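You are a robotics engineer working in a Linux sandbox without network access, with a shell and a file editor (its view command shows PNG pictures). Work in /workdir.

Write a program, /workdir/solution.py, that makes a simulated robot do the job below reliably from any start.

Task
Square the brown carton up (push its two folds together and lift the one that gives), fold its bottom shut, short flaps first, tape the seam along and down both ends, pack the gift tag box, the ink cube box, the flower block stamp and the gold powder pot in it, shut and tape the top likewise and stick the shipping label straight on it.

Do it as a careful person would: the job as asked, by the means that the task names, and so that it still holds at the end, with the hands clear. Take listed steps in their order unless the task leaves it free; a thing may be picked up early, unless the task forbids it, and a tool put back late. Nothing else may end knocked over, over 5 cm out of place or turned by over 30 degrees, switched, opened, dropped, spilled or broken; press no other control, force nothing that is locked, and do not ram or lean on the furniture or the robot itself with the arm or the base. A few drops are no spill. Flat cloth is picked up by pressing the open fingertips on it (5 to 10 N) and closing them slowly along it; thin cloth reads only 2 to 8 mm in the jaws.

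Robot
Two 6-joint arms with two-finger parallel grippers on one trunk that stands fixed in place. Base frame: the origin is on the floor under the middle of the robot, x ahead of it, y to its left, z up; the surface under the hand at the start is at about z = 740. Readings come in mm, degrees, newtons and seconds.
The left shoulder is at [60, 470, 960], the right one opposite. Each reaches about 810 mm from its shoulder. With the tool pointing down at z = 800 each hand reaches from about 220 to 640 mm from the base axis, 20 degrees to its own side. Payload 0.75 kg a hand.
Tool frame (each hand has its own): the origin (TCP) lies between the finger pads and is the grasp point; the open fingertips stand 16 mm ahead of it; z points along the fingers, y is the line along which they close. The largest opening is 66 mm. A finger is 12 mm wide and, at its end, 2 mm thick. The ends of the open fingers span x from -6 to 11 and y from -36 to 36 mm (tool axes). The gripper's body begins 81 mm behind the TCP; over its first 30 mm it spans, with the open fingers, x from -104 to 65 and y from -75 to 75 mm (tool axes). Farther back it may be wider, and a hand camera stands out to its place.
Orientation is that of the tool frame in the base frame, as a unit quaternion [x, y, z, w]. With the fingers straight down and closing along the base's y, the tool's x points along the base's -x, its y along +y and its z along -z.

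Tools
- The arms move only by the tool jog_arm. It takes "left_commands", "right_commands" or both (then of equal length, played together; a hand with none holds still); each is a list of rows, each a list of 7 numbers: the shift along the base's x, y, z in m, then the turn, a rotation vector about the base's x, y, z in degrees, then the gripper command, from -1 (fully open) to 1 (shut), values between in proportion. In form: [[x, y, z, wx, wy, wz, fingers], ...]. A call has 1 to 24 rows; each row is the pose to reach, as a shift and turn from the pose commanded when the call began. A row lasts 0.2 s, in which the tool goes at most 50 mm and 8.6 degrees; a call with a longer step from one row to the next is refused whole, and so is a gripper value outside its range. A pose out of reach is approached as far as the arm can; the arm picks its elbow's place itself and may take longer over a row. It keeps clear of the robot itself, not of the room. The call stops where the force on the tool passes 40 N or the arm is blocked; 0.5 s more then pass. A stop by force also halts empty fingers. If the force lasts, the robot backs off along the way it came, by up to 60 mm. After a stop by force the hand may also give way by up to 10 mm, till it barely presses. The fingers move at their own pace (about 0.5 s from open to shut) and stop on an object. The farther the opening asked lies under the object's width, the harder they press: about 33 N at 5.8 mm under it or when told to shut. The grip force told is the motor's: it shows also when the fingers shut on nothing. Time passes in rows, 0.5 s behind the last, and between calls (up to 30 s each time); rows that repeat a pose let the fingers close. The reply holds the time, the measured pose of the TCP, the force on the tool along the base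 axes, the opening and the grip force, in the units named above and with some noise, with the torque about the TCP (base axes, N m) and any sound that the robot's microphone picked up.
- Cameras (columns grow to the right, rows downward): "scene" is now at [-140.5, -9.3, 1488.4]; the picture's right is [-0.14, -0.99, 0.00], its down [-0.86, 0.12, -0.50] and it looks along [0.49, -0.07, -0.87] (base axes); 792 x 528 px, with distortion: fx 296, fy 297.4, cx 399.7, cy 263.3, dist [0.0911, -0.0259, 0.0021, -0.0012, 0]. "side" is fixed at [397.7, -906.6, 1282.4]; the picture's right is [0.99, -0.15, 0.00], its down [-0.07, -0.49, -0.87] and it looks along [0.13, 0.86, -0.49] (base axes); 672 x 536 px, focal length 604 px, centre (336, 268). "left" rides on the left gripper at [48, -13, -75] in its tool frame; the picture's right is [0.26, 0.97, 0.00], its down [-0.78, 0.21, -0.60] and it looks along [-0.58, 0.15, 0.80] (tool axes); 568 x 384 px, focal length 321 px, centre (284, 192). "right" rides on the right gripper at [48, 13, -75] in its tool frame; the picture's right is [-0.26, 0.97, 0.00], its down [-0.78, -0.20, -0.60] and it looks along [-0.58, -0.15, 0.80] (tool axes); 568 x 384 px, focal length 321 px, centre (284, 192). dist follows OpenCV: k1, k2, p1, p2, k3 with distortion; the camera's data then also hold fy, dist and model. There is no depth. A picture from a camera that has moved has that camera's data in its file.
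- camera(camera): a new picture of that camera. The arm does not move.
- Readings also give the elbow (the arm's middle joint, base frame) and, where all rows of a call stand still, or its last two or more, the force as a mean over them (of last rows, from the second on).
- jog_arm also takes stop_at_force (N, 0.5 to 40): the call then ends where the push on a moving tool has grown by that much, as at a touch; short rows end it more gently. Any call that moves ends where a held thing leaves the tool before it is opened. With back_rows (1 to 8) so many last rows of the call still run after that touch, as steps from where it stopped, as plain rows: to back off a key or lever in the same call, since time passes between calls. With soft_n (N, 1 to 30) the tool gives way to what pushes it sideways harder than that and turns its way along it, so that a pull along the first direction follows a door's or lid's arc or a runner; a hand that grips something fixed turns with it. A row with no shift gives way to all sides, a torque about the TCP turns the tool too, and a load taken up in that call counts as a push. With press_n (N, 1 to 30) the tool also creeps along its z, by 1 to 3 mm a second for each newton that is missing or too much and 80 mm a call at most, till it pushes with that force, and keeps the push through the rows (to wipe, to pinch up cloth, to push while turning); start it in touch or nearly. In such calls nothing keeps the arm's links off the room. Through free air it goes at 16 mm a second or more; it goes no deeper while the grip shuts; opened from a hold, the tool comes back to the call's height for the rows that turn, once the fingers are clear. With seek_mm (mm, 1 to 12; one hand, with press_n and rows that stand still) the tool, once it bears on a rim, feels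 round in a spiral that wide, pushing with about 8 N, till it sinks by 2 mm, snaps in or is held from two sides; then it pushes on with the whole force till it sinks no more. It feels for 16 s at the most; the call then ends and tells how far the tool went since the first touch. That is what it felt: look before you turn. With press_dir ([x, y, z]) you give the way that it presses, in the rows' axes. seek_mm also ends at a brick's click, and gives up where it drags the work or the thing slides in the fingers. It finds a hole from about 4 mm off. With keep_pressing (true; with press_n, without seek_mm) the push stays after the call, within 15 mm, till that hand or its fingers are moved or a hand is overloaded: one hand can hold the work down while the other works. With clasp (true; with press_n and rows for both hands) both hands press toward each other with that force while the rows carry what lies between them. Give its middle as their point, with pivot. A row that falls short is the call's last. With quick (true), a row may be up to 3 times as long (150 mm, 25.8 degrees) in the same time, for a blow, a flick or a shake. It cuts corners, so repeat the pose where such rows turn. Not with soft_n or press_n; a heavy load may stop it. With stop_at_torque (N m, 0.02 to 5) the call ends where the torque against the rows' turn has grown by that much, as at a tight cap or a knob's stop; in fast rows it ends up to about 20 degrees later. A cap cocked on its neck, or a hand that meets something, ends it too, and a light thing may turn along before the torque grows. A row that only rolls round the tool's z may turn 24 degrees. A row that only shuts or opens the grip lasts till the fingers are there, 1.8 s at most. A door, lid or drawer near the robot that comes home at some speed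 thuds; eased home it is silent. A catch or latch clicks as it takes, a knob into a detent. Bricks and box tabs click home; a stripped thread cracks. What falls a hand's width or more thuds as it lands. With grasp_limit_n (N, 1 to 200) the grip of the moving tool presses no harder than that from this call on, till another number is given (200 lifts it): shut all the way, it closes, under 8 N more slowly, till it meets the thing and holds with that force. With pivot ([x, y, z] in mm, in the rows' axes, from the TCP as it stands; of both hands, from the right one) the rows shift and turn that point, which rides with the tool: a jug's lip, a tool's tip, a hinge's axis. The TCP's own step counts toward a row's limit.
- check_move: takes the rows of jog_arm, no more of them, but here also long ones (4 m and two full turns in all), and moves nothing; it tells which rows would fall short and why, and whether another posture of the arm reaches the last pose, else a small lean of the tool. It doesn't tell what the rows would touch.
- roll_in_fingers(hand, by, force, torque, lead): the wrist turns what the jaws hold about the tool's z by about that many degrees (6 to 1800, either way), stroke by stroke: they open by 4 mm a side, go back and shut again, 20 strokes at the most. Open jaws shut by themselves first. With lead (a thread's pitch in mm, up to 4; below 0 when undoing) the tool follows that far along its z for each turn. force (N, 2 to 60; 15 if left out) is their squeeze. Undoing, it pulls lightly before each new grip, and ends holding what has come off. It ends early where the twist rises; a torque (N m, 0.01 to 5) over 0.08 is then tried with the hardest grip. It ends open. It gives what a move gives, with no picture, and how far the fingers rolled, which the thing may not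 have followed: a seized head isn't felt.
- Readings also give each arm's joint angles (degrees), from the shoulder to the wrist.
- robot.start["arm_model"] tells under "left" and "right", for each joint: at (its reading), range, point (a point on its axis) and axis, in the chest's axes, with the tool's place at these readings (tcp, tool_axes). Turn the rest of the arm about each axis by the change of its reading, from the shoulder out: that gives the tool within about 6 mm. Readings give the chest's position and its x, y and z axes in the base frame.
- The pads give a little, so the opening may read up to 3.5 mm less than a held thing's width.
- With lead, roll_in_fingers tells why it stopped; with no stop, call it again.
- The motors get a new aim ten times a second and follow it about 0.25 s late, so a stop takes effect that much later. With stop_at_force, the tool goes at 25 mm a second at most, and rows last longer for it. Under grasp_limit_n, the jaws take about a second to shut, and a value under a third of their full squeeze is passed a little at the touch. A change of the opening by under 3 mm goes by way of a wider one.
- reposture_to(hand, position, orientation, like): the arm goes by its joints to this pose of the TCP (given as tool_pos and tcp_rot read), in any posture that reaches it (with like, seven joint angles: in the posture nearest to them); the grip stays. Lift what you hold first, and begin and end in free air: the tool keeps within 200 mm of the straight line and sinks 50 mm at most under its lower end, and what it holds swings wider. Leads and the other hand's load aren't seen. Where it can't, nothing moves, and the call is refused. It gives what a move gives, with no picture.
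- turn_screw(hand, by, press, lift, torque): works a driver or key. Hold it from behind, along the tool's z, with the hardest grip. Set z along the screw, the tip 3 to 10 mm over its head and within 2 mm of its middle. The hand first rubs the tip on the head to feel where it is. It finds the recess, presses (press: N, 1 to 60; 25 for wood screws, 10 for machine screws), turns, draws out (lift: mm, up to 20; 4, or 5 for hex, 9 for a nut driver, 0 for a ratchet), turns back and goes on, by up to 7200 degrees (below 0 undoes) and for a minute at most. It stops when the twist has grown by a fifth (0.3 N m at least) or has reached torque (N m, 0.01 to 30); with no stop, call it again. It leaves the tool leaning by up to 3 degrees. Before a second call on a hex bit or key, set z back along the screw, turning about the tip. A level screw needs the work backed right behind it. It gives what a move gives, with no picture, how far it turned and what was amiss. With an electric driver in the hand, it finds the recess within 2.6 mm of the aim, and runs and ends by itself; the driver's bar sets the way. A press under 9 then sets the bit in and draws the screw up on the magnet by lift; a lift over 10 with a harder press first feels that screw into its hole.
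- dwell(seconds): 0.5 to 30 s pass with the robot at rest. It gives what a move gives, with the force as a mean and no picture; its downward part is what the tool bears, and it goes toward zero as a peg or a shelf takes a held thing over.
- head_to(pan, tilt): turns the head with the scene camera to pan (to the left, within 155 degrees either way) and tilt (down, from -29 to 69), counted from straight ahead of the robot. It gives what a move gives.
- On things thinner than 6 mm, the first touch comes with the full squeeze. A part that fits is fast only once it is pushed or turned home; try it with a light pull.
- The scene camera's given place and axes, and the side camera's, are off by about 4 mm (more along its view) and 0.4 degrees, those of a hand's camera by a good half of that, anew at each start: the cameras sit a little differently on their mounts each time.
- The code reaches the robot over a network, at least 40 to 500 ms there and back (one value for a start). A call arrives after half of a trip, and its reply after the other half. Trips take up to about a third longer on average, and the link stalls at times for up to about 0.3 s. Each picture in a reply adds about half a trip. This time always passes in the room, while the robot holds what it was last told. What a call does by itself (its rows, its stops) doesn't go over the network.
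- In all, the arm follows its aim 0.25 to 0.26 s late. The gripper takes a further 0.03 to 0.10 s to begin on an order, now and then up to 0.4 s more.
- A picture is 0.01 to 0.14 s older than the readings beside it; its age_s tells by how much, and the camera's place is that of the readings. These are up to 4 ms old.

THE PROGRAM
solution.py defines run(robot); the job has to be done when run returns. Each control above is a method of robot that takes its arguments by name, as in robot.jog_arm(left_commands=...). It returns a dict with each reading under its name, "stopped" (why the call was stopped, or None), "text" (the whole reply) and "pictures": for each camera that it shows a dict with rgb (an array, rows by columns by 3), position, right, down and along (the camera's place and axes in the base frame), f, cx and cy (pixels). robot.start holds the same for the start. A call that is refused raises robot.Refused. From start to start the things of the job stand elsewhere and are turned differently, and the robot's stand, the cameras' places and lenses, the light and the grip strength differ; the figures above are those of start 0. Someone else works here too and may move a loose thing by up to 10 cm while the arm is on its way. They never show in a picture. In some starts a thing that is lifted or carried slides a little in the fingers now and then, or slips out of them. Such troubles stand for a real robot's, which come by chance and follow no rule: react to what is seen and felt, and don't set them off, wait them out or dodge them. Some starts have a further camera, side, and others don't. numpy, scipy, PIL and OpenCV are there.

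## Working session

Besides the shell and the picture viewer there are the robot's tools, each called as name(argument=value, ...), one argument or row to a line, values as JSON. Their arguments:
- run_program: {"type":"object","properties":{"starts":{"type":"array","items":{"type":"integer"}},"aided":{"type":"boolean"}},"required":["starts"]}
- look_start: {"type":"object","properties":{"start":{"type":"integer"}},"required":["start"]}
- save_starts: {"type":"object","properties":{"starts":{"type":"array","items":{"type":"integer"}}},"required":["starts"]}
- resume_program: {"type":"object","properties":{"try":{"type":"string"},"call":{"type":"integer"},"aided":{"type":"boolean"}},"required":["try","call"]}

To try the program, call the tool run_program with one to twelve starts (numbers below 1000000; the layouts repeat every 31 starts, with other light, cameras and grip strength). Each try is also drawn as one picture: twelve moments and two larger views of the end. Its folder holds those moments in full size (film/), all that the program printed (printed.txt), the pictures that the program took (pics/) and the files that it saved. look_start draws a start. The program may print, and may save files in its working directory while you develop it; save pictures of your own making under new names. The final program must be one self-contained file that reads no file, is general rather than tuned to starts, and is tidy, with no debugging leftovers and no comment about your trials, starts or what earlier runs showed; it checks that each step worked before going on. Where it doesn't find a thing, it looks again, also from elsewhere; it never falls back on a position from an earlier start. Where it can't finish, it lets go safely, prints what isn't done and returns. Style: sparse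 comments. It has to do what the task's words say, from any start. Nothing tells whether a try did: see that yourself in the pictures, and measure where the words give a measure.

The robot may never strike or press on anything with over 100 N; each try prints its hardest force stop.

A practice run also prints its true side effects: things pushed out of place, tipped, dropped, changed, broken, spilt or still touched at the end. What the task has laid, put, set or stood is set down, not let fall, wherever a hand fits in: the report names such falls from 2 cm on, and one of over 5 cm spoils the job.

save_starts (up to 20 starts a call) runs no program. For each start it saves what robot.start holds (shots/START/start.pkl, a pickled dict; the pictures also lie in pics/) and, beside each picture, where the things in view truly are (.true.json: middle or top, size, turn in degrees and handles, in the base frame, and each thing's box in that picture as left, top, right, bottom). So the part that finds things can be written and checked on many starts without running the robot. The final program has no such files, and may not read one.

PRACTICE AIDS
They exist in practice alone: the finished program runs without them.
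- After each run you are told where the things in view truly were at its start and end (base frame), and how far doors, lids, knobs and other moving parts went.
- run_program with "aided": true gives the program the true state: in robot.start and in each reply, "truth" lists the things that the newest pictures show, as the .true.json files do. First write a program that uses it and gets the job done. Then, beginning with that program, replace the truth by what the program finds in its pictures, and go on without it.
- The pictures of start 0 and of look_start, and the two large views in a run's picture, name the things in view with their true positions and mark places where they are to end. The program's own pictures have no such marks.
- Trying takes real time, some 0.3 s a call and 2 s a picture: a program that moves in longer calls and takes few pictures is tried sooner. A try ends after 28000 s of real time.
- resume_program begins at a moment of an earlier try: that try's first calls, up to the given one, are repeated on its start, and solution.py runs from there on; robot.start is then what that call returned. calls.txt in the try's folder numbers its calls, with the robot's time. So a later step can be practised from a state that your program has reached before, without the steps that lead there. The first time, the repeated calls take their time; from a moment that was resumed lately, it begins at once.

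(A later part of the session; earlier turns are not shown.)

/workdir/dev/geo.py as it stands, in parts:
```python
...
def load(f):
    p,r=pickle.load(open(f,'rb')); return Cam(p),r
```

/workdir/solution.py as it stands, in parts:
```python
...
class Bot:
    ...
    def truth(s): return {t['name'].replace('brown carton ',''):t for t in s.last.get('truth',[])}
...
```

```bash
mkdir -p /workdir/src; cd /workdir; cat > src/a_core.py <<'E'
import copy

import cv2
import numpy as np
from scipy.spatial.transform import Rotation

TABLE = 740.0
HANDS = ("left", "right")
SIDE = {"left": -1, "right": 1}
OPEN, SHUT = -1.0, 1.0
EX, EY, EZ = np.eye(3)


class Failed(Exception):
    """A step could not be done."""


# ---------------------------------------------------------------- geometry

def vec(*v):
    return np.array(v, float)


def unit(v):
    return np.asarray(v, float) / np.linalg.norm(v)


def wrap(a, period=360.0):
    return (a + period / 2) % period - period / 2


def cos(a):
    return np.cos(np.radians(a))


def sin(a):
    return np.sin(np.radians(a))


def heading(v):
    return np.degrees(np.arctan2(v[1], v[0]))


def rx(a):
    c, s = cos(a), sin(a)
    return np.array([[1, 0, 0], [0, c, -s], [0, s, c]])


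def ry(a):
    c, s = cos(a), sin(a)
    return np.array([[c, 0, s], [0, 1, 0], [-s, 0, c]])


def rz(a):
    c, s = cos(a), sin(a)
    return np.array([[c, -s, 0], [s, c, 0], [0, 0, 1]])


def turn(v):
    return cv2.Rodrigues(np.radians(np.asarray(v, float)))[0]


def turn_of(R):
    return Rotation.from_matrix(R).as_rotvec(degrees=True)


def frame(z, y):
    """Tool axes with the fingers along z, closing as nearly as possible along y."""
    z = unit(z)
    y = unit(np.asarray(y, float) - z * np.dot(y, z))
    return np.column_stack([np.cross(y, z), y, z])


FLANGE = np.array([[0, 0, 1.0], [0, 1, 0], [-1, 0, 0]])


def aim(yaw, pitch=90.0, roll=0.0):
    """Tool axes that point towards yaw and down by pitch; at roll 0 the jaws close level."""
    return rz(yaw) @ ry(pitch) @ rx(roll) @ FLANGE


class Pose:
    """A rigid frame."""

    def __init__(self, p, R):
        self.p, self.R = np.asarray(p, float), np.asarray(R, float)

    def __call__(self, *local):
        return np.asarray(local[0] if len(local) == 1 else local, float) @ self.R.T + self.p

    def __matmul__(self, other):
        return Pose(self(other.p), self.R @ other.R)

    def __add__(self, shift):
        return Pose(self.p + shift, self.R)

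    def __sub__(self, shift):
        return Pose(self.p - shift, self.R)

    def inv(self):
        return Pose(-self.p @ self.R, self.R.T)

    def local(self, P):
        return (np.asarray(P, float) - self.p) @ self.R

    def ahead(self, d):
        return Pose(self.p + self.R[:, 2] * d, self.R)

    def turned(self, R, about):
        return Pose(about + R @ (self.p - about), R @ self.R)

    def towards(self, other, t):
        return Pose(self.p + (other.p - self.p) * t, turn(turn_of(other.R @ self.R.T) * t) @ self.R)

    def apart(self, other):
        return np.linalg.norm(other.p - self.p), np.linalg.norm(turn_of(other.R @ self.R.T))

    @property
    def yaw(self):
        return heading(self.R[:, 0])


def gauss_newton(residual, x, steps=6, robust=None, h=1e-3):
    """Least squares; robust gives a Cauchy scale per residual. Returns x, residuals, covariance."""
    x = np.array(x, float)
    for step in range(steps):
        e = residual(x)
        J = np.stack([(residual(x + d * h) - e) / h for d in np.eye(len(x))], 1)
        w = np.ones(len(e)) if robust is None else 1 / (1 + (e / (robust * (3 if step < steps // 3 else 1))) ** 2)
        H = J.T @ (J * w[:, None]) + 1e-9 * np.eye(len(x))
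        x -= np.linalg.solve(H, J.T @ (w * e))
    return x, residual(x), np.linalg.inv(H)


# ---------------------------------------------------------------- arms

SHOULDER = {"left": vec(60, 470, 960), "right": vec(60, -470, 960)}
UPPER_ARM, FOREARM, HAND = vec(59.55, 0, 300), 300.0, 200.0
Q_LOW, Q_HIGH = vec(-175, -104, 2, -175, -105, -175), vec(175, 70, 178, 175, 126, 175)
SAG = vec(0, 0.16, 0.09, 0.2, 0.4, 0.5)
FLEX = vec(0, 0, 0.02, 0.2, 0.1, 0.1)
FRICTION = vec(0.17, 0.6, 0.6, 0.25, 0.25, 0.35)
LOAD_FRICTION = vec(0, 0.078, 0, 0, 0, 0)


def chain(hand, q):
    """The tool's pose, the joints' axes and a point on each axis."""
    s, base = SIDE[hand], SHOULDER[hand]
    R0 = rz(s * q[0])
    elbow = base + R0 @ ry(q[1]) @ UPPER_ARM
    R2 = R0 @ ry(q[1] + q[2] - 90)
    wrist = elbow + R2[:, 0] * FOREARM
    R3 = R2 @ rx(s * q[3])
    R4 = R3 @ ry(q[4])
    axes = np.array([s * EZ, R0[:, 1], R0[:, 1], s * R2[:, 0], R3[:, 1], s * R4[:, 0]])
    points = np.array([base, base, elbow, wrist, wrist, wrist])
    return Pose(wrist + R4[:, 0] * HAND, R4 @ rx(s * q[5]) @ FLANGE), axes, points


def forward(hand, q):
    return chain(hand, q)[0]


def postures(hand, pose):
    """Both joint solutions for a pose (wrist bent down, bent up); none if it is too far."""
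    s = SIDE[hand]
    w = pose.p - pose.R[:, 2] * HAND - SHOULDER[hand]
    upper, offset = np.linalg.norm(UPPER_ARM), np.degrees(np.arctan2(UPPER_ARM[0], UPPER_ARM[2]))
    c = (w @ w - upper ** 2 - FOREARM ** 2) / (2 * upper * FOREARM)
    if abs(c) > 1:
        return []
    bend = np.degrees(np.arccos(c))
    q1 = heading([w[2], np.hypot(w[0], w[1])]) - heading([upper + FOREARM * c, FOREARM * sin(bend)]) - offset
    q2 = bend + offset
    M = (rz(heading(w)) @ ry(q1 + q2 - 90)).T @ pose.R @ FLANGE.T
    q3, q5 = heading([-M[2, 0], M[1, 0]]), heading([M[0, 2], M[0, 1]])
    q4 = np.degrees(np.arccos(np.clip(M[0, 0], -1, 1)))
    return [vec(s * heading(w), q1, q2, s * wrap(q3 + k), q4 * (-1 if k else 1), s * wrap(q5 + k)) for k in (0, 180)]


def room(q):
    """Degrees left to the nearest joint limit."""
    return min((q - Q_LOW).min(), (Q_HIGH - q).min())


def inverse(hand, pose, near=None):
    found = postures(hand, pose)
    if near is None:
        found = found[:1]
    if not found:
        return None
    q = found[0] if near is None else min(found, key=lambda q: np.abs(q - near).sum())
    return q if room(q) > 0 else None


def weight_torque(hand, q, load=None):
    """Gravity's torque on each joint; load is (kg, point in the tool frame)."""
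    tool, axes, points = chain(hand, q)
    base, elbow, wrist = points[0], points[2], points[3]
    masses = [(0.8, (base + 2 * elbow) / 3, 2), (0.4, 0.6 * elbow + 0.4 * wrist, 3),
              (0.4, 0.2 * elbow + 0.8 * wrist, 4), (0.9, tool(0, 0, -110), 6), (0.15, tool(-80, 0, -100), 6)]
    if load:
        masses.append((load[0], tool(load[1]), 6))
    torque = np.zeros(6)
    for kg, place, joints in masses:
        d = place - points[:joints]
        torque[:joints] += kg * 0.00981 * (d[:, 0] * axes[:joints, 1] - d[:, 1] * axes[:joints, 0])
    return torque


class Arm:
    """One arm's calibration, and the commands that make up for its sag and friction."""

    def __init__(self, hand, reading):
        self.hand = hand
        self.offset = np.zeros(6)
        self.mount = Pose(np.zeros(3), np.eye(3))
        self.load = None
        self.grip = OPEN
        self.way = np.zeros(6)
        self.trim = np.zeros(6)
        self.update(reading)
        self.command = self.read
        self.goal = self.q

    def update(self, reading):
        h = self.hand
        self.read = Pose(reading[h + "_tool_pos"], Rotation.from_quat(reading[h + "_tcp_rot"]).as_matrix())
        coarse = np.array(reading[h + "_joint angles"], float)[[0, 1, 3, 4, 5, 6]]
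        self.q_read = coarse
        self.width = reading[h + "_gripper_width"]
        self.force = np.array(reading[h + "_contact_force"], float)

    @property
    def q(self):
        return self.q_read + self.offset + FLEX * weight_torque(self.hand, self.q_read, self.load)

    @property
    def pose(self):
        """Where the tool truly is."""
        fine = forward(self.hand, self.q_read).inv() @ self.read
        return forward(self.hand, self.q) @ fine

    @property
    def target(self):
        """Where the tool was last meant to go."""
        return forward(self.hand, self.goal)

    def motor_angles(self, q, way):
        g = weight_torque(self.hand, q, self.load)
        return q - self.offset - (SAG + FLEX) * g + way * (FRICTION + LOAD_FRICTION * np.abs(g)) + self.trim

    def plan(self, qs):
        """The command poses and friction directions for a run of true joint angles."""
        way, before, out = self.way, self.goal, []
        for q in qs:
            way = np.clip(way + (q - before) / 0.08, -1, 1)
            out.append((forward(self.hand, self.motor_angles(q, way)), way))
            before = q
        return out


class Rig:
    """The robot in true coordinates."""

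    def __init__(self, robot):
        self.robot = robot
        self.arms = {h: Arm(h, robot.start) for h in HANDS}
        self.head = Pose(np.zeros(3), np.eye(3))
        self.mat = None

    def __getitem__(self, hand):
        return self.arms[hand]

    def call(self, name, **args):
        reply = getattr(self.robot, name)(**args)
        if "left_tool_pos" in reply:
            for arm in self.arms.values():
                arm.update(reply)
        return reply

    def look(self, name):
        view = View(self.call("camera", camera=name)["pictures"][name])
        view.name = name
        if name == "scene":
            view.pose = view.pose @ self.head
        else:
            arm = self[name]
            view.on_tool = arm.read.inv() @ view.pose
            view.pose = arm.pose @ view.on_tool @ arm.mount
        return view

    def move(self, *stops, speed=25.0, spin=6.0, hold=1, by_joints=False, **options):
        """Straight moves through stops, each {hand: pose or (pose, grip)}; mm and degrees a row."""
        hands = [h for h in HANDS if any(h in stop for stop in stops)]
        qs = {h: [self[h].goal] for h in hands}
        grips = {h: [self[h].grip] for h in hands}
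        for stop in stops:
            legs, rows = {}, 1
            for h in hands:
                pose, grip = stop[h] if isinstance(stop.get(h), tuple) else (stop.get(h), None)
                start = forward(h, qs[h][-1])
                legs[h] = (start, qs[h][-1], pose or start, grips[h][-1] if grip is None else grip)
                far, angle = start.apart(legs[h][2])
                rows = max(rows, far / speed, angle / spin)
                if by_joints:
                    rows = max(rows, np.abs(self.solve(h, legs[h][2], qs[h][-1]) - qs[h][-1]).max() / spin)
            rows = int(np.ceil(rows - 1e-3))
            for h, (start, q0, end, grip) in legs.items():
                for t in np.arange(1, rows + 1) / rows:
                    if by_joints:
                        qs[h].append(q0 + (self.solve(h, end, q0) - q0) * t)
                    else:
                        qs[h].append(self.solve(h, start.towards(end, t), qs[h][-1]))
                    grips[h].append(grip)
        return self.play({h: list(zip(qs[h][1:], grips[h][1:])) for h in hands}, hold, **options)

    @staticmethod
    def solve(hand, pose, near):
        q = inverse(hand, pose, near)
        if q is None:
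            raise Failed(f"the {hand} arm does not reach {np.round(pose.p)}")
        return q

    def play(self, tracks, hold, **options):
        """Sends rows of (true joint angles, grip). Returns why the robot stopped, if it did."""
        plans = {h: self[h].plan([q for q, _ in track]) for h, track in tracks.items()}
        rows, before = [], {h: self[h].command for h in tracks}
        for i in range(len(next(iter(tracks.values())))):
            steps = [before[h].apart(plans[h][i][0]) for h in tracks]
            parts = int(max(max(far / 49, angle / 8.4) for far, angle in steps)) + 1
            for t in np.arange(1, parts + 1) / parts:
                rows.append({h: (before[h].towards(plans[h][i][0], t), plans[h][i][1], *tracks[h][i]) for h in tracks})
            before = {h: plans[h][i][0] for h in tracks}
        rows += rows[-1:] * hold
        while rows:
            count = 0
            while count < min(24, len(rows)) and all(self[h].command.apart(rows[count][h][0])[1] < 170 for h in tracks):
                count += 1
            batch, rows = rows[:count], rows[count:]
            commands = {}
            for h in tracks:
                origin = self[h].command
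                commands[h + "_commands"] = [
                    [*map(float, (row[h][0].p - origin.p) / 1000), *map(float, turn_of(row[h][0].R @ origin.R.T)),
                     float(row[h][3])] for row in batch]
            reply = self.call("jog_arm", **commands, **options)
            for h in tracks:
                arm = self[h]
                arm.command, arm.way, arm.goal, arm.grip = batch[-1][h]
            if reply["stopped"]:
                for h in tracks:
                    arm = self[h]
                    arm.command, arm.goal, arm.way = arm.read, arm.q, np.zeros(6)
                return reply["stopped"]
        return None

    def go(self, hand, *poses, grip=None, **options):
        return self.move(*[{hand: (pose, grip)} for pose in poses], **options)

    def jaws(self, hand, grip, rows=3, **options):
        return self.move({hand: (None, grip)}, hold=rows, **options)

    def settle(self, *hands, within=1.2, tries=3):
        """In free air, takes out what is left between where the hands are and where they should be."""
        for _ in range(tries):
            off = [h for h in hands if max(np.multiply(self[h].pose.apart(self[h].target), (1, 1.5))) > within]
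            if not off:
                break
            tracks = {}
            for h in off:
                arm = self[h]
                goal, error = arm.goal, arm.goal - arm.q
                arm.trim = np.clip(arm.trim + error, -2.5, 2.5)
                arm.goal = goal - np.where(np.abs(error) > 0.12, error * 2, 0)
                tracks[h] = [(goal, arm.grip)]
            self.play(tracks, 1)

    def swing(self, hand, pose, near=None):
        """Goes by the joints, in free air."""
        arm = self[hand]
        q = self.solve(hand, pose, near)
        arm.trim = np.zeros(6)
        way = np.clip(q - arm.q, -1, 1)
        motors = arm.motor_angles(q, way)
        command = forward(hand, motors)
        reply = self.call("reposture_to", hand=hand, position=list(map(float, command.p)),
                          orientation=list(map(float, Rotation.from_matrix(command.R).as_quat())),
                          like=list(map(float, np.insert(motors, 2, 0))))
        arm.command, arm.goal, arm.way = command, q, way
        return reply["stopped"]


def opening(mm):
    """The gripper command for an opening."""
    return float(np.clip(1 - mm / 33.0, -1, 1))


E
cat > src/b_view.py <<'E'
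# ---------------------------------------------------------------- pictures

class View:
    """A picture with its camera."""

    def __init__(self, picture):
        self.rgb = np.asarray(picture["rgb"])
        u, _, v = np.linalg.svd(np.column_stack([picture["right"], picture["down"], picture["along"]]))
        self.pose = Pose(picture["position"], u @ v)
        self.focal = vec(picture["f"], picture.get("fy", picture["f"]))
        self.centre = vec(picture["cx"], picture["cy"]) - 0.5
        self.lens = np.array(picture.get("dist", np.zeros(5)), float)
        self.smooth = cv2.GaussianBlur(self.rgb.astype(np.float32), (0, 0), 0.7)
        r, g, _ = cv2.split(self.smooth)
        self.green = (g - r) / (g + r + 12)

    def project(self, P):
        q = self.pose.local(P)
        depth = np.maximum(q[..., 2], 1e-3)
        x, y = np.clip(q[..., 0] / depth, -1.8, 1.8), np.clip(q[..., 1] / depth, -1.8, 1.8)
        k1, k2, p1, p2, k3 = self.lens
        r = x * x + y * y
        gain = 1 + r * (k1 + r * (k2 + r * k3))
        bent = [x * gain + 2 * p1 * x * y + p2 * (r + 2 * x * x), y * gain + p1 * (r + 2 * y * y) + 2 * p2 * x * y]
        return np.stack(bent, -1) * self.focal + self.centre

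    def local_rays(self, uv):
        uv = np.asarray(uv, float)
        if not uv.size:
            return np.zeros((0, 3))
        flat = cv2.undistortPoints(((uv - self.centre) / self.focal).reshape(-1, 1, 2), np.eye(3), self.lens)
        return np.concatenate([flat.reshape(uv.shape), np.ones(uv.shape[:-1] + (1,))], -1)

    def hit(self, uv, z):
        """Where the pixels' rays meet the height z."""
        d = self.local_rays(uv) @ self.pose.R.T
        return self.pose.p + d * ((z - self.pose.p[2]) / d[..., 2])[..., None]

    def sample(self, image, P):
        """The image's values at a 2-D array of points; NaN outside."""
        uv = self.project(P).astype(np.float32)
        return cv2.remap(image, uv[..., 0], uv[..., 1], cv2.INTER_LINEAR, borderValue=(np.nan,) * 3)


def grid(plane, xs, ys):
    X, Y = np.meshgrid(xs, ys, indexing="ij")
    return plane(np.stack([X, Y, np.zeros_like(X)], -1))


def blobs(mask, least):
    """The pixel lists (row, column) of the mask's regions, largest first."""
    count, labels, stats, _ = cv2.connectedComponentsWithStats(mask.astype(np.uint8), connectivity=4)
    order = sorted(range(1, count), key=lambda i: -stats[i, cv2.CC_STAT_AREA])
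    return [np.argwhere(labels == i) for i in order if stats[i, cv2.CC_STAT_AREA] >= least]


def disc(size):
    return cv2.getStructuringElement(cv2.MORPH_ELLIPSE, (size, size))


# ---------------------------------------------------------------- calibration on the cutting mat

MAT = vec(180, 220)


def mat_marks(kind):
    """Points on the mat's rim or grid lines, and the lines' normals."""
    points, normals = [], []
    for axis in (0, 1):
        across, along = np.eye(3)[axis], np.eye(3)[1 - axis]
        if kind == "rim":
            places, step = (-MAT[axis], MAT[axis]), 4.0
        else:
            pitch = 50 if kind == "heavy" else 10
            places, step = [c for c in range(10 - int(MAT[axis]), int(MAT[axis]), 10) if c % pitch == 0], 10.0
        for c in places:
            for t in np.arange(15 - MAT[1 - axis], MAT[1 - axis] - 14, step):
                points.append(across * c + along * t)
                normals.append(across * (np.sign(c) if kind == "rim" else 1))
    return np.array(points), np.array(normals)


MAT_MARKS = {kind: mat_marks(kind) for kind in ("rim", "heavy", "thin")}


def find_marks(view, kind, reach):
    """With the view's pose in the mat's frame: rays to the marks found, their lines and pixels per mm."""
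    P, N = MAT_MARKS[kind]
    uv = view.project(P)
    seen = (view.pose.local(P)[:, 2] > 30) & (uv > -40).all(1) & (uv < np.add(view.rgb.shape[1::-1], 40)).all(1)
    if not seen.any():
        return np.zeros((0, 3)), np.zeros((0, 3)), np.zeros((0, 3)), np.zeros(0)
    P, N = P[seen], N[seen]
    T = np.cross(N, EZ)
    half, step = max(3, round(3 * view.pose.p[2] / view.focal[0])), 0.5 if reach > 5 else 0.25
    t, k = np.arange(-reach - half, reach + half + 0.01, step), int(half / step)
    X = P[:, None] + N[:, None] * t[None, :, None]
    green = view.sample(view.green, X)
    if kind == "rim":
        total = np.cumsum(np.clip(np.nan_to_num(green) / 0.1, -1, 1), 1)
        score = (2 * total[:, k:-k] - total[:, :-2 * k] - total[:, 2 * k:]) / (2 * k)
        found = score.max(1) > 0.55
        slope = np.nan_to_num(np.gradient(view.sample(view.smooth[..., 0] - view.smooth[..., 1], X), axis=1))
        weight = np.clip(slope[:, k:-k], 0, None) ** 2
    else:
        light = np.log(1 + sum(view.sample(view.smooth[..., 1], X + T[:, None] * s) for s in (-2.5, 0, 2.5)))
        score = np.nan_to_num(light[:, k:-k] - np.maximum(light[:, :-2 * k], light[:, 2 * k:]), nan=-1)
        score[~((green[:, :-2 * k] > 0.06) & (green[:, 2 * k:] > 0.06))] = -1
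        found = score.max(1) > (0.12 if kind == "heavy" else 0.035)
        weight = np.clip(score - 0.5 * score.max(1, keepdims=True), 0, None)
    weight = weight * (np.abs(np.arange(score.shape[1]) - score.argmax(1)[:, None]) <= 0.7 * k)
    Q = P + N * ((weight * t[k:-k]).sum(1) / (weight.sum(1) + 1e-9))[:, None]
    uv = view.project(Q)
    a, b = view.project(Q + T) - uv, view.project(Q + N) - uv
    scale = np.abs(a[:, 0] * b[:, 1] - a[:, 1] * b[:, 0]) / (np.linalg.norm(a, axis=1) + 1e-9)
    if kind == "thin":
        found &= scale > 0.6
    return view.local_rays(uv[found]), P[found], N[found], scale[found]


def mark_errors(camera, marks):
    rays, P, N, scale = marks
    d = rays @ camera.R.T
    return ((camera.p - d * (camera.p[2] / d[:, 2])[:, None] - P) * N).sum(1) * scale


def nudge(x):
    return Pose(x[:3], turn(x[3:6]))


def register(view, mat, stages):
    """Aligns a picture with the mat, coarse to fine. Returns the marks and the camera in the mat's frame."""
    view = copy.copy(view)
    view.pose = start = mat.inv() @ view.pose
    x = np.zeros(6)
    for kinds, tolerance, (mm, degrees) in stages:
        marks = [np.concatenate(part) for part in zip(*[find_marks(view, *kind) for kind in kinds])]
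        if len(marks[0]) < 30:
            return None
        x, e, _ = gauss_newton(lambda x: np.r_[mark_errors(start @ nudge(x), marks), x[:3] / mm, x[3:] / degrees],
                               x, 8, np.r_[np.full(len(marks[0]), tolerance), np.full(6, 1e3)])
        view.pose = start @ nudge(x)
    good = np.abs(e[:-6]) < 0.6
    if good.sum() < 100 or np.median(np.abs(e[:-6])) > 0.25:
        return None
    return [part[good] for part in marks], view.pose


SCENE_STAGES = [([("rim", 25)], 3, (1, 0.2)), ([("rim", 10)], 1, (2, 0.3)), ([("rim", 5)], 0.5, (8, 0.8))]
HAND_STAGES = [([("rim", 35)], 4, (0.7, 0.2)), ([("rim", 12)], 1.5, (0.7, 0.2)),
               ([("rim", 8), ("heavy", 8)], 1.5, (10, 3)), ([("rim", 5), ("heavy", 5)], 1.5, (10, 3)),
               ([("rim", 3), ("thin", 3)], 0.5, (30, 10)), ([("rim", 3), ("thin", 2)], 0.5, (30, 10))]


def find_mat(view):
    """The mat's frame: the place where a green rectangle of its size has the best rim."""
    xs, ys = np.arange(100, 850, 4.0), np.arange(-500, 600, 4.0)
    green = np.clip(np.nan_to_num(view.sample(view.green, grid(Pose(EZ * TABLE, np.eye(3)), xs, ys))) / 0.1, -1, 1)
    X, Y = np.meshgrid(np.arange(-260, 261, 4.0), np.arange(-280, 281, 4.0), indexing="ij")
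    best = (0, None)
    for yaw in np.arange(-12, 12.1, 1.5):
        out = np.maximum(np.abs(X * cos(yaw) + Y * sin(yaw)) - MAT[0], np.abs(Y * cos(yaw) - X * sin(yaw)) - MAT[1])
        kernel = (-np.sign(out) * (np.abs(out) < 16)).astype(np.float32)
        score = cv2.filter2D(green, -1, kernel / np.abs(kernel).sum(), borderType=cv2.BORDER_CONSTANT)
        i, j = np.unravel_index(score.argmax(), score.shape)
        if score[i, j] > best[0]:
            best = (score[i, j], Pose((xs[i], ys[j], TABLE), rz(yaw)))
    return best[1] if best[0] > 0.4 else None


class Calibration:
    """Joint offsets, camera mounts and the mat's place, fitted to all pictures of the mat at once."""

    SPREAD = np.r_[10, 10, 1.5, np.tile(np.r_[[1.5] * 6, [2.0] * 3, [0.25] * 3], 2), 3, 3, 5, [0.4] * 3]

    def __init__(self, rig, scene, mat):
        self.rig, self.scene, self.mat = rig, scene.pose, mat
        self.shots, self.x = [], np.zeros(len(self.SPREAD))

    def add(self, view):
        found = register(view, self.rig.mat, SCENE_STAGES if view.name == "scene" else HAND_STAGES)
        if found is None:
            return False
        marks, camera = found
        _, _, covariance = gauss_newton(lambda x: mark_errors(camera @ nudge(x), marks) / 0.5, np.zeros(6), 1)
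        floor = np.diag(np.r_[[0.3] * 3, [0.08] * 3] ** 2) * (0.05 if view.name == "scene" else 1)
        shot = {"name": view.name, "camera": camera, "weight": np.linalg.cholesky(np.linalg.inv(covariance + floor)).T}
        if view.name != "scene":
            arm = self.rig[view.name]
            shot["q"] = arm.q - arm.offset
            shot["on_tool"] = forward(view.name, arm.q_read).inv() @ arm.read @ view.on_tool
        self.shots.append(shot)
        self.fit()
        return True

    def unpack(self, x):
        arms = {h: (x[3 + 12 * i:9 + 12 * i], nudge(x[9 + 12 * i:])) for i, h in enumerate(HANDS)}
        return Pose(self.mat.p + vec(x[0], x[1], 0), rz(x[2]) @ self.mat.R), arms, nudge(x[27:])

    def errors(self, x):
        mat, arms, head = self.unpack(x)
        out = []
        for shot in self.shots:
            name = shot["name"]
            if name == "scene":
                camera = self.scene @ head
            else:
                camera = forward(name, shot["q"] + arms[name][0]) @ shot["on_tool"] @ arms[name][1]
            miss = (mat @ shot["camera"]).inv() @ camera
            out.append(shot["weight"] @ np.r_[miss.p, np.degrees(cv2.Rodrigues(miss.R)[0].ravel())])
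        return np.array(out)

    def fit(self):
        robust = np.r_[np.full(6 * len(self.shots), 3.0), np.full(len(self.x), 1e3)]
        self.x = gauss_newton(lambda x: np.r_[self.errors(x).ravel(), x / self.SPREAD], self.x, 3, robust)[0]
        self.rig.mat, arms, self.rig.head = self.unpack(self.x)
        for h in HANDS:
            self.rig[h].offset, self.rig[h].mount = arms[h]

    def count(self, name):
        fits = np.linalg.norm(self.errors(self.x), axis=1) < 8
        return sum(ok and shot["name"] == name for ok, shot in zip(fits, self.shots))


def rest_pose(hand):
    return Pose((330, -SIDE[hand] * 520, 1060), aim(0))


def survey_pose(hand, spot, yaw, pitch, roll, distance):
    """The tool pose whose camera sees spot between the fingers; angles as for the right hand."""
    s = SIDE[hand]
    R = aim(s * yaw, pitch, s * roll)
    return Pose(spot - R @ (unit([-0.4, -0.1 * s, 0.9]) * distance + vec(48, 13 * s, -75)), R)


SURVEY = [((-130, -170), 20, 95, 0, 330), ((-130, -170), 50, 80, 100, 300), ((130, -170), 30, 80, -90, 310),
          ((-130, 150), 70, 35, 150, 330), ((130, -170), 80, 30, 160, 300), ((-130, -170), 100, 55, 80, 280),
          ((-130, -170), 0, 60, -110, 290), ((130, 150), 45, 60, 0, 380), ((130, -170), 40, 75, 20, 300),
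          ((-130, -170), 60, 60, -150, 300)]


def calibrate(rig):
    rig.move({h: rest_pose(h) for h in HANDS}, speed=45)
    for pan, tilt in ((2, 50), (-10, 45), (15, 55)):
        rig.call("head_to", pan=pan, tilt=tilt)
        scene = rig.look("scene")
        rig.mat = find_mat(scene)
        if rig.mat is not None:
            fit = Calibration(rig, scene, rig.mat)
            if fit.add(scene):
                break
    else:
        raise Failed("the cutting mat was not found")
    for hand in HANDS:
        for (x, y), *angles in SURVEY:
            pose = survey_pose(hand, rig.mat(x, SIDE[hand] * y, 0), *angles)
            if fit.count(hand) < 6 and inverse(hand, pose) is not None:
                rig.swing(hand, pose)
                fit.add(rig.look(hand))
        rig.swing(hand, rest_pose(hand))
        if fit.count(hand) < 3:
            raise Failed(f"the {hand} arm could not be calibrated")
    return fit


E
cat > dev/devtools.py <<'E'
# ---- development only
import pickle, json, time, base64, traceback
np.set_printoptions(precision=1, suppress=True, linewidth=170)
_T0 = time.time()
class DEV: calls=0; t=0; truth={}; n=0; robot=None
def log(*a):
    with open('log.txt', 'a') as f: print(f'[{DEV.calls} {DEV.t:.0f}s]', *a, file=f)
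_call = Rig.call
def _dcall(self, name, **args):
    try: r = _call(self, name, **args)
    except Exception as e:
        log('REFUSED', name, e); raise
    if name != 'check_move': DEV.calls += 1
    DEV.t = r.get('t', DEV.t)
    if r.get('truth') is not None: DEV.truth = {t['name'].replace('brown carton ', ''): t for t in r['truth']}
    if name != 'camera':
        for l in r['text'].split('\n'):
            k = l.split(':')[0]
            if not (k.startswith(('left_', 'right_', 'chest', 'head pan')) or k == 't' or 'joints allow' in k): log('  text:', l[:260])
    return r
Rig.call = _dcall
_look = Rig.look
def _dlook(self, name):
    v = _look(self, name); w = copy.copy(v); del w.smooth, w.green
    d = dict(w.__dict__); d['pose'] = (v.pose.p, v.pose.R); d.pop('on_tool', None); d['truth'] = DEV.truth
    d['arms'] = {h: (self[h].pose.p, self[h].pose.R, self[h].width, self[h].q) for h in HANDS}
    if self.mat is not None: d['mat'] = (self.mat.p, self.mat.R)
    pickle.dump(d, open(f'v{DEV.calls:03d}_{name}.pkl', 'wb')); cv2.imwrite(f'v{DEV.calls:03d}_{name}.jpg', v.rgb[:, :, ::-1], [1, 92])
    return v
Rig.look = _dlook
def side(rig):
    try: p = rig.call('camera', camera='side')['pictures']['side']
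    except Exception: return
    cv2.imwrite(f'v{DEV.calls:03d}_side.jpg', p['rgb'][:, :, ::-1], [1, 92])
def st(rig, h):
    a = rig[h]; return f"{h[0]} p{a.pose.p} err{a.pose.p-a.target.p} {turn_of(a.pose.R@a.target.R.T)} F{a.force} w{a.width}"
def tr(*names):
    out = []
    for n, t in DEV.truth.items():
        if names and not any(k in n for k in names): continue
        out.append(f"{n}={t['now']:.0f}" if 'now' in t else f"{n}@{t.get('centre', t.get('top'))} y{t.get('yaw')} t{t.get('tilt')}")
    return '; '.join(out)
def enc(o):
    if isinstance(o, np.ndarray): return {'__a': o.tolist()}
    if isinstance(o, (np.floating, np.integer, np.bool_)): return o.item()
    if isinstance(o, dict): return {'__d': [[k, enc(v)] for k, v in o.items()]}
    if isinstance(o, tuple): return {'__t': [enc(v) for v in o]}
    if isinstance(o, list): return [enc(v) for v in o]
    if o is DEV.robot: return {'__r': 0}
    if isinstance(o, View): return None
    if hasattr(o, '__dict__'): return {'__o': type(o).__name__, 'v': enc(o.__dict__)}
    return o
def dec(o):
    if isinstance(o, list): return [dec(v) for v in o]
    if not isinstance(o, dict): return o
    if '__a' in o: return np.array(o['__a'])
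    if '__d' in o: return {k: dec(v) for k, v in o['__d']}
    if '__t' in o: return tuple(dec(v) for v in o['__t'])
    if '__r' in o: return DEV.robot
    x = object.__new__(globals()[o['__o']]); x.__dict__.update(dec(o['v'])); return x
def ckpt(name, state):
    json.dump({'calls': DEV.calls, 't': DEV.t, 'state': enc(state)}, open(f'ck_{name}.json', 'w')); log('CKPT', name, 'real', round(time.time() - _T0))
def restore(robot):
    DEV.robot = robot
    if RESUME is None: return None
    r = json.loads(RESUME); DEV.calls, DEV.t = r['calls'], r['t']; return dec(r['state'])
E
cat > build.py <<'E'
import sys,glob,json
# build.py exp.py [run ckpt] | final
src=''.join(open(f).read() for f in sorted(glob.glob('/workdir/src/*.py')))
if sys.argv[1]=='final': out=src.rstrip()+'\n'
else:
    res=None
    if len(sys.argv)>2:
        d=glob.glob(f'/workdir/runs/{sys.argv[2]}*')[0]; res=open(f'{d}/ck_{sys.argv[3]}.json').read(); j=json.loads(res)
        print('try',d.split('/')[-1],'call',j['calls'],'t',j['t'],[l.strip() for l in open(d+'/calls.txt') if l.split()[0]==str(j['calls'])])
    out=src+f'RESUME={res!r}\n'+open('/workdir/dev/devtools.py').read()+open(f'/workdir/dev/{sys.argv[1]}.py').read()
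compile(out,'s','exec'); open('/workdir/solution.py','w').write(out)
E
cat > dev/off.py <<'E'
import glob,pickle,sys,json
exec(''.join(open(f).read() for f in sorted(glob.glob('/workdir/src/*.py'))))
np.set_printoptions(precision=1,suppress=True,linewidth=170)
def loadv(f):
    d=pickle.load(open(f,'rb')); v=object.__new__(View); v.__dict__.update(d); v.pose=Pose(*d['pose'])
    v.smooth=cv2.GaussianBlur(v.rgb.astype(np.float32),(0,0),0.7); r,g,_=cv2.split(v.smooth); v.green=(g-r)/(g+r+12)
    if 'mat' in d: v.mat=Pose(*d['mat'])
    return v
E
cat > dev/e3.py <<'E'
def run(robot):
    restore(robot); rig=Rig(robot)
    fit=calibrate(rig)
    log(rig.mat.p,rig.mat.yaw,np.round(fit.x,2).tolist()); log(np.linalg.norm(fit.errors(fit.x),axis=1),[s['name'][0] for s in fit.shots])
    rig.look('scene'); log(tr())
    ckpt('cal',{'rig':rig})
    for h in HANDS:
        s=SIDE[h]
        for p,R in [((450,-s*250,900),aim(s*30,80)),((450,-s*250,850),aim(s*30,80)),((450,-s*100,850),aim(s*45,60)),((350,-s*100,850),aim(s*45,60)),((350,-s*100,870),aim(s*45,60)),((500,0,870),aim(s*45,45)),((500,0,860),aim(s*45,45)),((510,0,860),aim(s*45,45))]:
            rig.go(h,Pose(p,R)); log(st(rig,h)); n=DEV.calls; rig.settle(h)
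            if DEV.calls>n: log('   settled',st(rig,h))
        rig.go(h,rest_pose(h),speed=45)
E
python3 - <<'E'
exec(open('/workdir/dev/off.py').read())
for mat in [(450,15),(500,-35),(420,115)]:
  for h in HANDS[1:]:
    for (x,y),*a in SURVEY:
        p=survey_pose(h,vec(mat[0]+x,mat[1]+SIDE[h]*y,740),*a); print(p.p,inverse(h,p))
    print()
for i in range(0,31):
    s=pickle.load(open(f'/workdir/shots/{i}/start.pkl','rb')); m=find_mat(View(s['pictures']['scene'])); print(i,m and (m.p[:2].tolist(),round(m.yaw,1).item()),end='; ')
E
```

```text
[ 251.6 -158.3  971.6] [56.8  6.1 99.6  3.1 78.3 36.1]
[ 263.8 -114.4  939.9] [ 61.1   7.4 104.7  -2.3  58.1 112.1]
[ 571.9 -248.9  940.5] [ 22.9  36.   59.7   1.3  74.3 -97.3]
[249.9  45.7 937.9] [ 69.7  16.8 109.4 168.4   1.3 -18.6]
[ 548.1 -285.3  903.6] [ 1.8 33.3 92.3 70.3 64.2 42.1]
[ 271.6 -265.   889.2] [ 21.7  -4.5 139.2  48.2  48.9 -32.2]
[ 232.9 -225.6  907.5] [ 73.4  -7.8 135.7 -38.8  49.8 -11.5]
[401.8  22.7 921.5] [57.3 33.1 73.2 -8.7 44.6 16.9]
[ 467.7 -195.3  914.7] [33.3 20.7 91.2  2.2 53.3 12.2]
[ 339.  -225.4  938.6] [ 34.6  -7.4 128.2  22.7  33.8 168.5]

[ 301.6 -208.3  971.6] [ 46.1   4.6 101.5   2.2  78.4  25.5]
[ 313.8 -164.4  939.9] [ 50.3   5.1 107.8  -0.1  57.1 100.3]
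[ 621.9 -298.9  940.5] [  16.1   44.8   43.9    2.4   81.6 -104. ]
[299.9  -4.3 937.9] [ 59.5  13.2 115.1 108.    9.1  35.7]
[ 598.1 -335.3  903.6] [-4.  41.8 76.2 65.1 71.7 47.7]
[ 321.6 -315.   889.2] [  8.5   1.3 132.   43.4  56.6 -39.3]
[ 282.9 -275.6  907.5] [ 57.7 -12.4 140.5 -39.3  41.9 -24.8]
[451.8 -27.3 921.5] [49.2 31.  76.7 -3.1 42.3  5.9]
[ 517.7 -245.3  914.7] [24.6 24.2 85.5  4.8 55.9  2.4]
[ 389.  -275.4  938.6] [ 21.2  -3.7 124.   29.6  39.4 151.4]

[221.6 -58.3 971.6] [66.9 20.  79.8  3.7 83.7 46.4]
[233.8 -14.4 939.9] [ 70.5  21.6  83.9  -3.9  65.2 121.9]
[ 541.9 -148.9  940.5] [ 33.9  41.8  49.4  -0.7  78.8 -86. ]
[219.9 145.7 937.9] [  77.3   30.9   85.7  -35.    10.5 -171.2]
[ 518.1 -185.3  903.6] [14.9 30.9 96.7 77.6 53.5 43.3]
[ 241.6 -165.   889.2] [ 43.6   0.3 133.3  51.9  37.4 -16.3]
[ 202.9 -125.6  907.5] [ 82.9   7.7 116.6 -36.1  57.5  -6.8]
[371.8 122.7 921.5] [ 65.2  52.8  37.1 -11.3  62.2  23. ]
[437.7 -95.3 914.7] [45.3 28.1 79.1 -1.6 57.9 26. ]
[ 309.  -125.4  938.6] [  52.4    0.9  118.4    7.4   31.1 -163. ]

0 ([500.0, -36.0], 0.0); 1 ([496.0, -28.0], 0.0); 2 ([556.0, -28.0], 0.0); 3 ([408.0, 16.0], 0.0); 4 ([456.0, -28.0], 0.0); 5 None; 6 ([452.0, 116.0], 0.0); 7 ([508.0, -32.0], 0.0); 8 ([444.0, 116.0], 0.0); 9 ([444.0, 12.0], 0.0); 10 ([400.0, 8.0], 0.0); 11 ([452.0, 20.0], 0.0); 12 None; 13 ([448.0, 12.0], 0.0); 14 None; 15 ([500.0, 24.0], 0.0); 16 ([496.0, 12.0], 0.0); 17 ([396.0, 64.0], 0.0); 18 ([512.0, -40.0], 0.0); 19 ([456.0, 116.0], 0.0); 20 ([496.0, 72.0], 0.0); 21 ([448.0, 112.0], 0.0); 22 ([448.0, 12.0], 0.0); 23 ([396.0, 68.0], 0.0); 24 ([496.0, -36.0], 0.0); 25 ([448.0, 64.0], 0.0); 26 None; 27 ([512.0, 120.0], 0.0); 28 ([448.0, 64.0], 0.0); 29 ([500.0, -36.0], 0.0); 30 ([440.0, 116.0], 0.0); 
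```

```bash
cd /workdir; sed -i 's/((-130, 150), 70, 35, 150, 330)/((-110, 150), 65, 55, 150, 330)/' src/b_view.py; python3 build.py e3
```

```text
(no output)
```

run_program(
  starts=[22],
  aided=true,
)

```text
start 22: the program ran to its end; ended at 129 s after 92 calls; force stops 0; side effects: none; picture: runs/006_start22/film.png
truly, at the start (base frame, mm): brown carton middle [440.0, 125.0, 742.0], turned -90.0 degrees; gift tag box middle [387.0, 454.0, 763.0], turned 160.0 degrees; brown carton inside top [400.0, 125.0, 818.0], turned -90.0 degrees; ink cube box middle [411.0, 519.0, 761.0], turned 160.0 degrees; flower block stamp middle [362.0, 384.0, 761.0], turned 160.0 degrees; gold powder pot middle [337.0, 317.0, 768.0], turned 160.0 degrees; shipping label middle [464.0, -395.0, 815.0], turned -90.0 degrees; brown carton back bottom flap middle [356.0, -25.0, 751.0], turned to 0.0 degrees (shut 90.0, open 0.0); brown carton right bottom flap middle [360.0, -55.0, 744.0], turned to -0.0 degrees (shut 90.0, open 0.0); brown carton front bottom flap middle [356.0, 125.0, 742.0], turned to 0.0 degrees (shut 90.0, open 0.0); brown carton back wall middle [440.0, -25.0, 751.0], turned to 178.0 degrees (shut 90.0, open 0.0); brown carton left bottom flap middle [360.0, 155.0, 748.0], turned to 0.0 degrees (shut 90.0, open 0.0); brown carton right wall middle [440.0, -55.0, 744.0], turned to 2.0 degrees (shut 90.0, open 0.0); order board middle [374.0, 418.0, 744.0], turned 160.0 degrees; brown carton left wall middle [440.0, 155.0, 748.0], turned to 2.0 degrees (shut 90.0, open 0.0); brown carton back top flap middle [524.0, -25.0, 751.0], turned to 0.0 degrees (shut 90.0, open 0.0)
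truly, at the end (base frame, mm): brown carton middle [440.0, 125.0, 742.0], turned -90.0 degrees; gift tag box middle [387.0, 454.0, 763.0], turned 160.0 degrees; brown carton inside top [400.0, 125.0, 818.0], turned -90.0 degrees; ink cube box middle [411.0, 519.0, 761.0], turned 160.0 degrees; flower block stamp middle [362.0, 384.0, 761.0], turned 160.0 degrees; gold powder pot middle [337.0, 317.0, 768.0], turned 160.0 degrees; shipping label middle [464.0, -395.0, 815.0], turned -90.0 degrees; order board middle [374.0, 418.0, 744.0], turned 160.0 degrees; label feeder middle [490.0, -395.0, 777.0], turned -90.0 degrees; teal tape gun middle [450.0, -240.0, 769.0], turned 0.0 degrees; purple napkin middle [670.0, -535.0, 766.0], its own corners [[572.0, -467.0, 747.0], [628.0, -554.0, 793.0], [742.0, -592.0, 769.0], [725.0, -467.0, 754.0]], 29% lying open
truly, parts that move: brown carton back bottom flap turns from 90 (shut) to 0 (open) degrees: 0 at the start, 0 to 0 on the way, 0 at the end; brown carton right bottom flap turns from 90 (shut) to 0 (open) degrees: -0 at the start, -0 to -0 on the way, -0 at the end; brown carton front bottom flap turns from 90 (shut) to 0 (open) degrees: 0 at the start, 0 to 0 on the way, 0 at the end; brown carton back wall turns from 90 (shut) to 0 (open) degrees: 178 at the start, 178 to 178 on the way, 178 at the end; brown carton left bottom flap turns from 90 (shut) to 0 (open) degrees: 0 at the start, 0 to 0 on the way, 0 at the end; brown carton right wall turns from 90 (shut) to 0 (open) degrees: 2 at the start, 2 to 2 on the way, 2 at the end; brown carton left wall turns from 90 (shut) to 0 (open) degrees: 2 at the start, 2 to 2 on the way, 2 at the end; brown carton back top flap turns from 90 (shut) to 0 (open)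 degrees: 0 at the start, 0 to 0 on the way, 0 at the end
```

```bash
cd /workdir; cat $(ls -d runs/* | tail -1)/log.txt | cut -c1-420
```

```text
[31 48s] [447.1  13.  740. ] -0.36742344946541955 [-0.89, 1.02, -0.37, -0.72, -0.14, -0.02, 2.57, 0.33, 1.73, 0.28, 0.73, -3.3, -0.1, 0.11, 0.02, -1.75, -0.56, 0.79, 3.31, 0.97, -2.06, -1.17, -0.34, -4.36, 0.5, 0.05, -0.01, -2.14, 0.45, -1.11, 0.01, 0.07, 0.51]
[31 48s] [ 0.6  4.1  2.1  3.6  4.8  4.3  6.2  3.2  3.6  3.1 12.8  5.8  3.6  5.9] ['s', 'l', 'l', 'l', 'l', 'l', 'l', 'r', 'r', 'r', 'r', 'r', 'r', 'r']
[32 48s] brown carton@[440.0, 125.0, 742.0] y-90.0 t0; gift tag box@[387.0, 454.0, 763.0] y160.0 t0; inside@[400.0, 125.0, 818.0] y-90.0 tNone; ink cube box@[411.0, 519.0, 761.0] y160.0 t0; flower block stamp@[362.0, 384.0, 761.0] y160.0 t0; gold powder pot@[337.0, 317.0, 768.0] y160.0 t0; shipping label@[464.0, -395.0, 815.0] y-90.0 t0; order board@[374.0, 418.0, 744.0] y160.0 t0; label feeder@[490.0, -395.0, 777.0]
[32 48s] CKPT cal real 74
[33 52s] l p[450.5 249.  900.6] err[ 0.5 -1.   0.6] [ 0.2 -0.1 -0.4] F[-7.2  4.   1.3] w66.0
[36 56s]    settled l p[447.4 250.9 896.9] err[-2.6  0.9 -3.1] [-0.1  0.7  0.5] F[1.3 0.3 2.3] w66.0
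[37 57s] l p[446.7 250.7 846. ] err[-3.3  0.7 -4. ] [-0.2  0.4  0.7] F[ 2.1 -0.8  3. ] w66.0
[40 60s]    settled l p[452.9 247.2 853.7] err[ 2.9 -2.8  3.7] [-0.7 -0.4 -0. ] F[-1.2 -0.3 -3.5] w66.0
[41 62s] l p[451.8  97.1 851.9] err[ 1.8 -2.9  1.9] [-0.4  0.  -0.4] F[-5.2  6.1  1.7] w66.0
[44 65s]    settled l p[447.2 103.2 845.7] err[-2.8  3.2 -4.3] [0.3 0.5 0.1] F[-0.3  0.8  2.3] w66.0
[45 67s] l p[348.5 104.1 847.8] err[-1.5  4.1 -2.2] [0.4 0.1 0.2] F[ 6.2 -7.2 -3.7] w66.0
[48 70s]    settled l p[347.8 103.1 848.3] err[-2.2  3.1 -1.7] [0.2 0.4 0.3] F[ 3.9 -5.4 -5.1] w66.0
[49 71s] l p[349.2  99.8 871.3] err[-0.8 -0.2  1.3] [-0.1 -0.  -0.4] F[-0.2 -0.4 -6.3] w66.0
[52 74s]    settled l p[347.4 103.7 865.3] err[-2.6  3.7 -4.7] [ 0.5  0.3 -0. ] F[ 0.  -1.   4.6] w66.0
[53 77s] l p[500.    1.4 868.3] err[ 0.   1.4 -1.7] [0.  0.3 0.2] F[-5.4  5.5  2.8] w66.0
[56 80s]    settled l p[496.7   3.  866.7] err[-3.3  3.  -3.3] [ 0.4  0.3 -0.1] F[ 1.5 -2.5  2.8] w66.0
[57 81s] l p[496.6   2.3 857.4] err[-3.4  2.3 -2.6] [ 0.5  0.3 -0.1] F[ 1.5 -0.8  3.2] w66.0
[60 84s]    settled l p[500.2  -1.3 865.1] err[ 0.2 -1.3  5.1] [-0.5 -0.1  0.3] F[ 0.1 -0.6 -5.5] w66.0
[61 85s] l p[513.2   0.1 862.1] err[3.2 0.1 2.1] [-0.5 -0.5  0.2] F[-7.8  7.3  2.1] w66.0
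[64 88s]    settled l p[510.5   1.1 862.8] err[0.5 1.1 2.8] [-0.2 -0.1 -0. ] F[  8.7 -10.3  -3.5] w66.0
[66 96s] r p[ 450.7 -249.6  898. ] err[ 0.7  0.4 -2. ] [-0.1 -0.1  0.4] F[-7.4 -5.4  1.9] w66.0
[69 99s]    settled r p[ 450.5 -249.1  899.8] err[ 0.5  0.9 -0.2] [ 0.2 -0.  -0.5] F[-8.2 -6.6 -0.7] w66.0
[70 100s] r p[ 450.1 -249.6  849.6] err[ 0.1  0.4 -0.4] [-0.2  0.3 -0.3] F[2.1 1.6 3.2] w66.0
[71 102s] r p[ 453.2 -100.   852.2] err[ 3.2 -0.   2.2] [ 0.4  0.3 -0.4] F[-6.7 -7.2  1.9] w66.0
[74 105s]    settled r p[ 451.  -100.5  849.3] err[ 1.  -0.5 -0.7] [0.1 0.  0.1] F[-6.8 -5.1  1.4] w66.0
[75 107s] r p[ 349.6 -102.6  849.7] err[-0.4 -2.6 -0.3] [-0.4 -0.   0.1] F[ 5.7  9.  -3.2] w66.0
[78 110s]    settled r p[350.6 -98.  853.9] err[0.6 2.  3.9] [ 0.6 -0.2 -0.1] F[-0.8 -0.7 -7. ] w66.0
[79 111s] r p[351.  -97.4 874.1] err[1.  2.6 4.1] [ 0.7 -0.   0.1] F[-0.8 -0.6 -7.2] w66.0
[82 114s]    settled r p[351.2 -99.2 871. ] err[1.2 0.8 1. ] [-0.1 -0.2 -0. ] F[ 0.9 -0.6 -4.8] w66.0
[83 117s] r p[499.7  -1.2 868.6] err[-0.3 -1.2 -1.4] [-0.1  0.  -0.2] F[-8.2 -8.9  1.6] w66.0
[86 120s]    settled r p[502.    1.  875.6] err[2.  1.  5.6] [ 0.2 -0.3  0. ] F[-0.7 -1.1 -5.8] w66.0
[87 121s] r p[501.4  -0.7 862.3] err[ 1.4 -0.7  2.3] [ 0.1 -0.3 -0.1] F[2.  2.8 3.6] w66.0
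[88 122s]    settled r p[499.3   0.1 859.5] err[-0.7  0.1 -0.5] [0.  0.1 0.2] F[1.4 3.3 3.8] w66.0
[89 123s] r p[508.3   2.5 861.9] err[-1.7  2.5  1.9] [0.1 0.1 0.4] F[ -8.6 -10.3   1.8] w66.0
[91 125s]    settled r p[509.7   0.8 860.5] err[-0.3  0.8  0.5] [-0.   0.2 -0.5] F[ -9.  -10.1   0.4] w66.0
```

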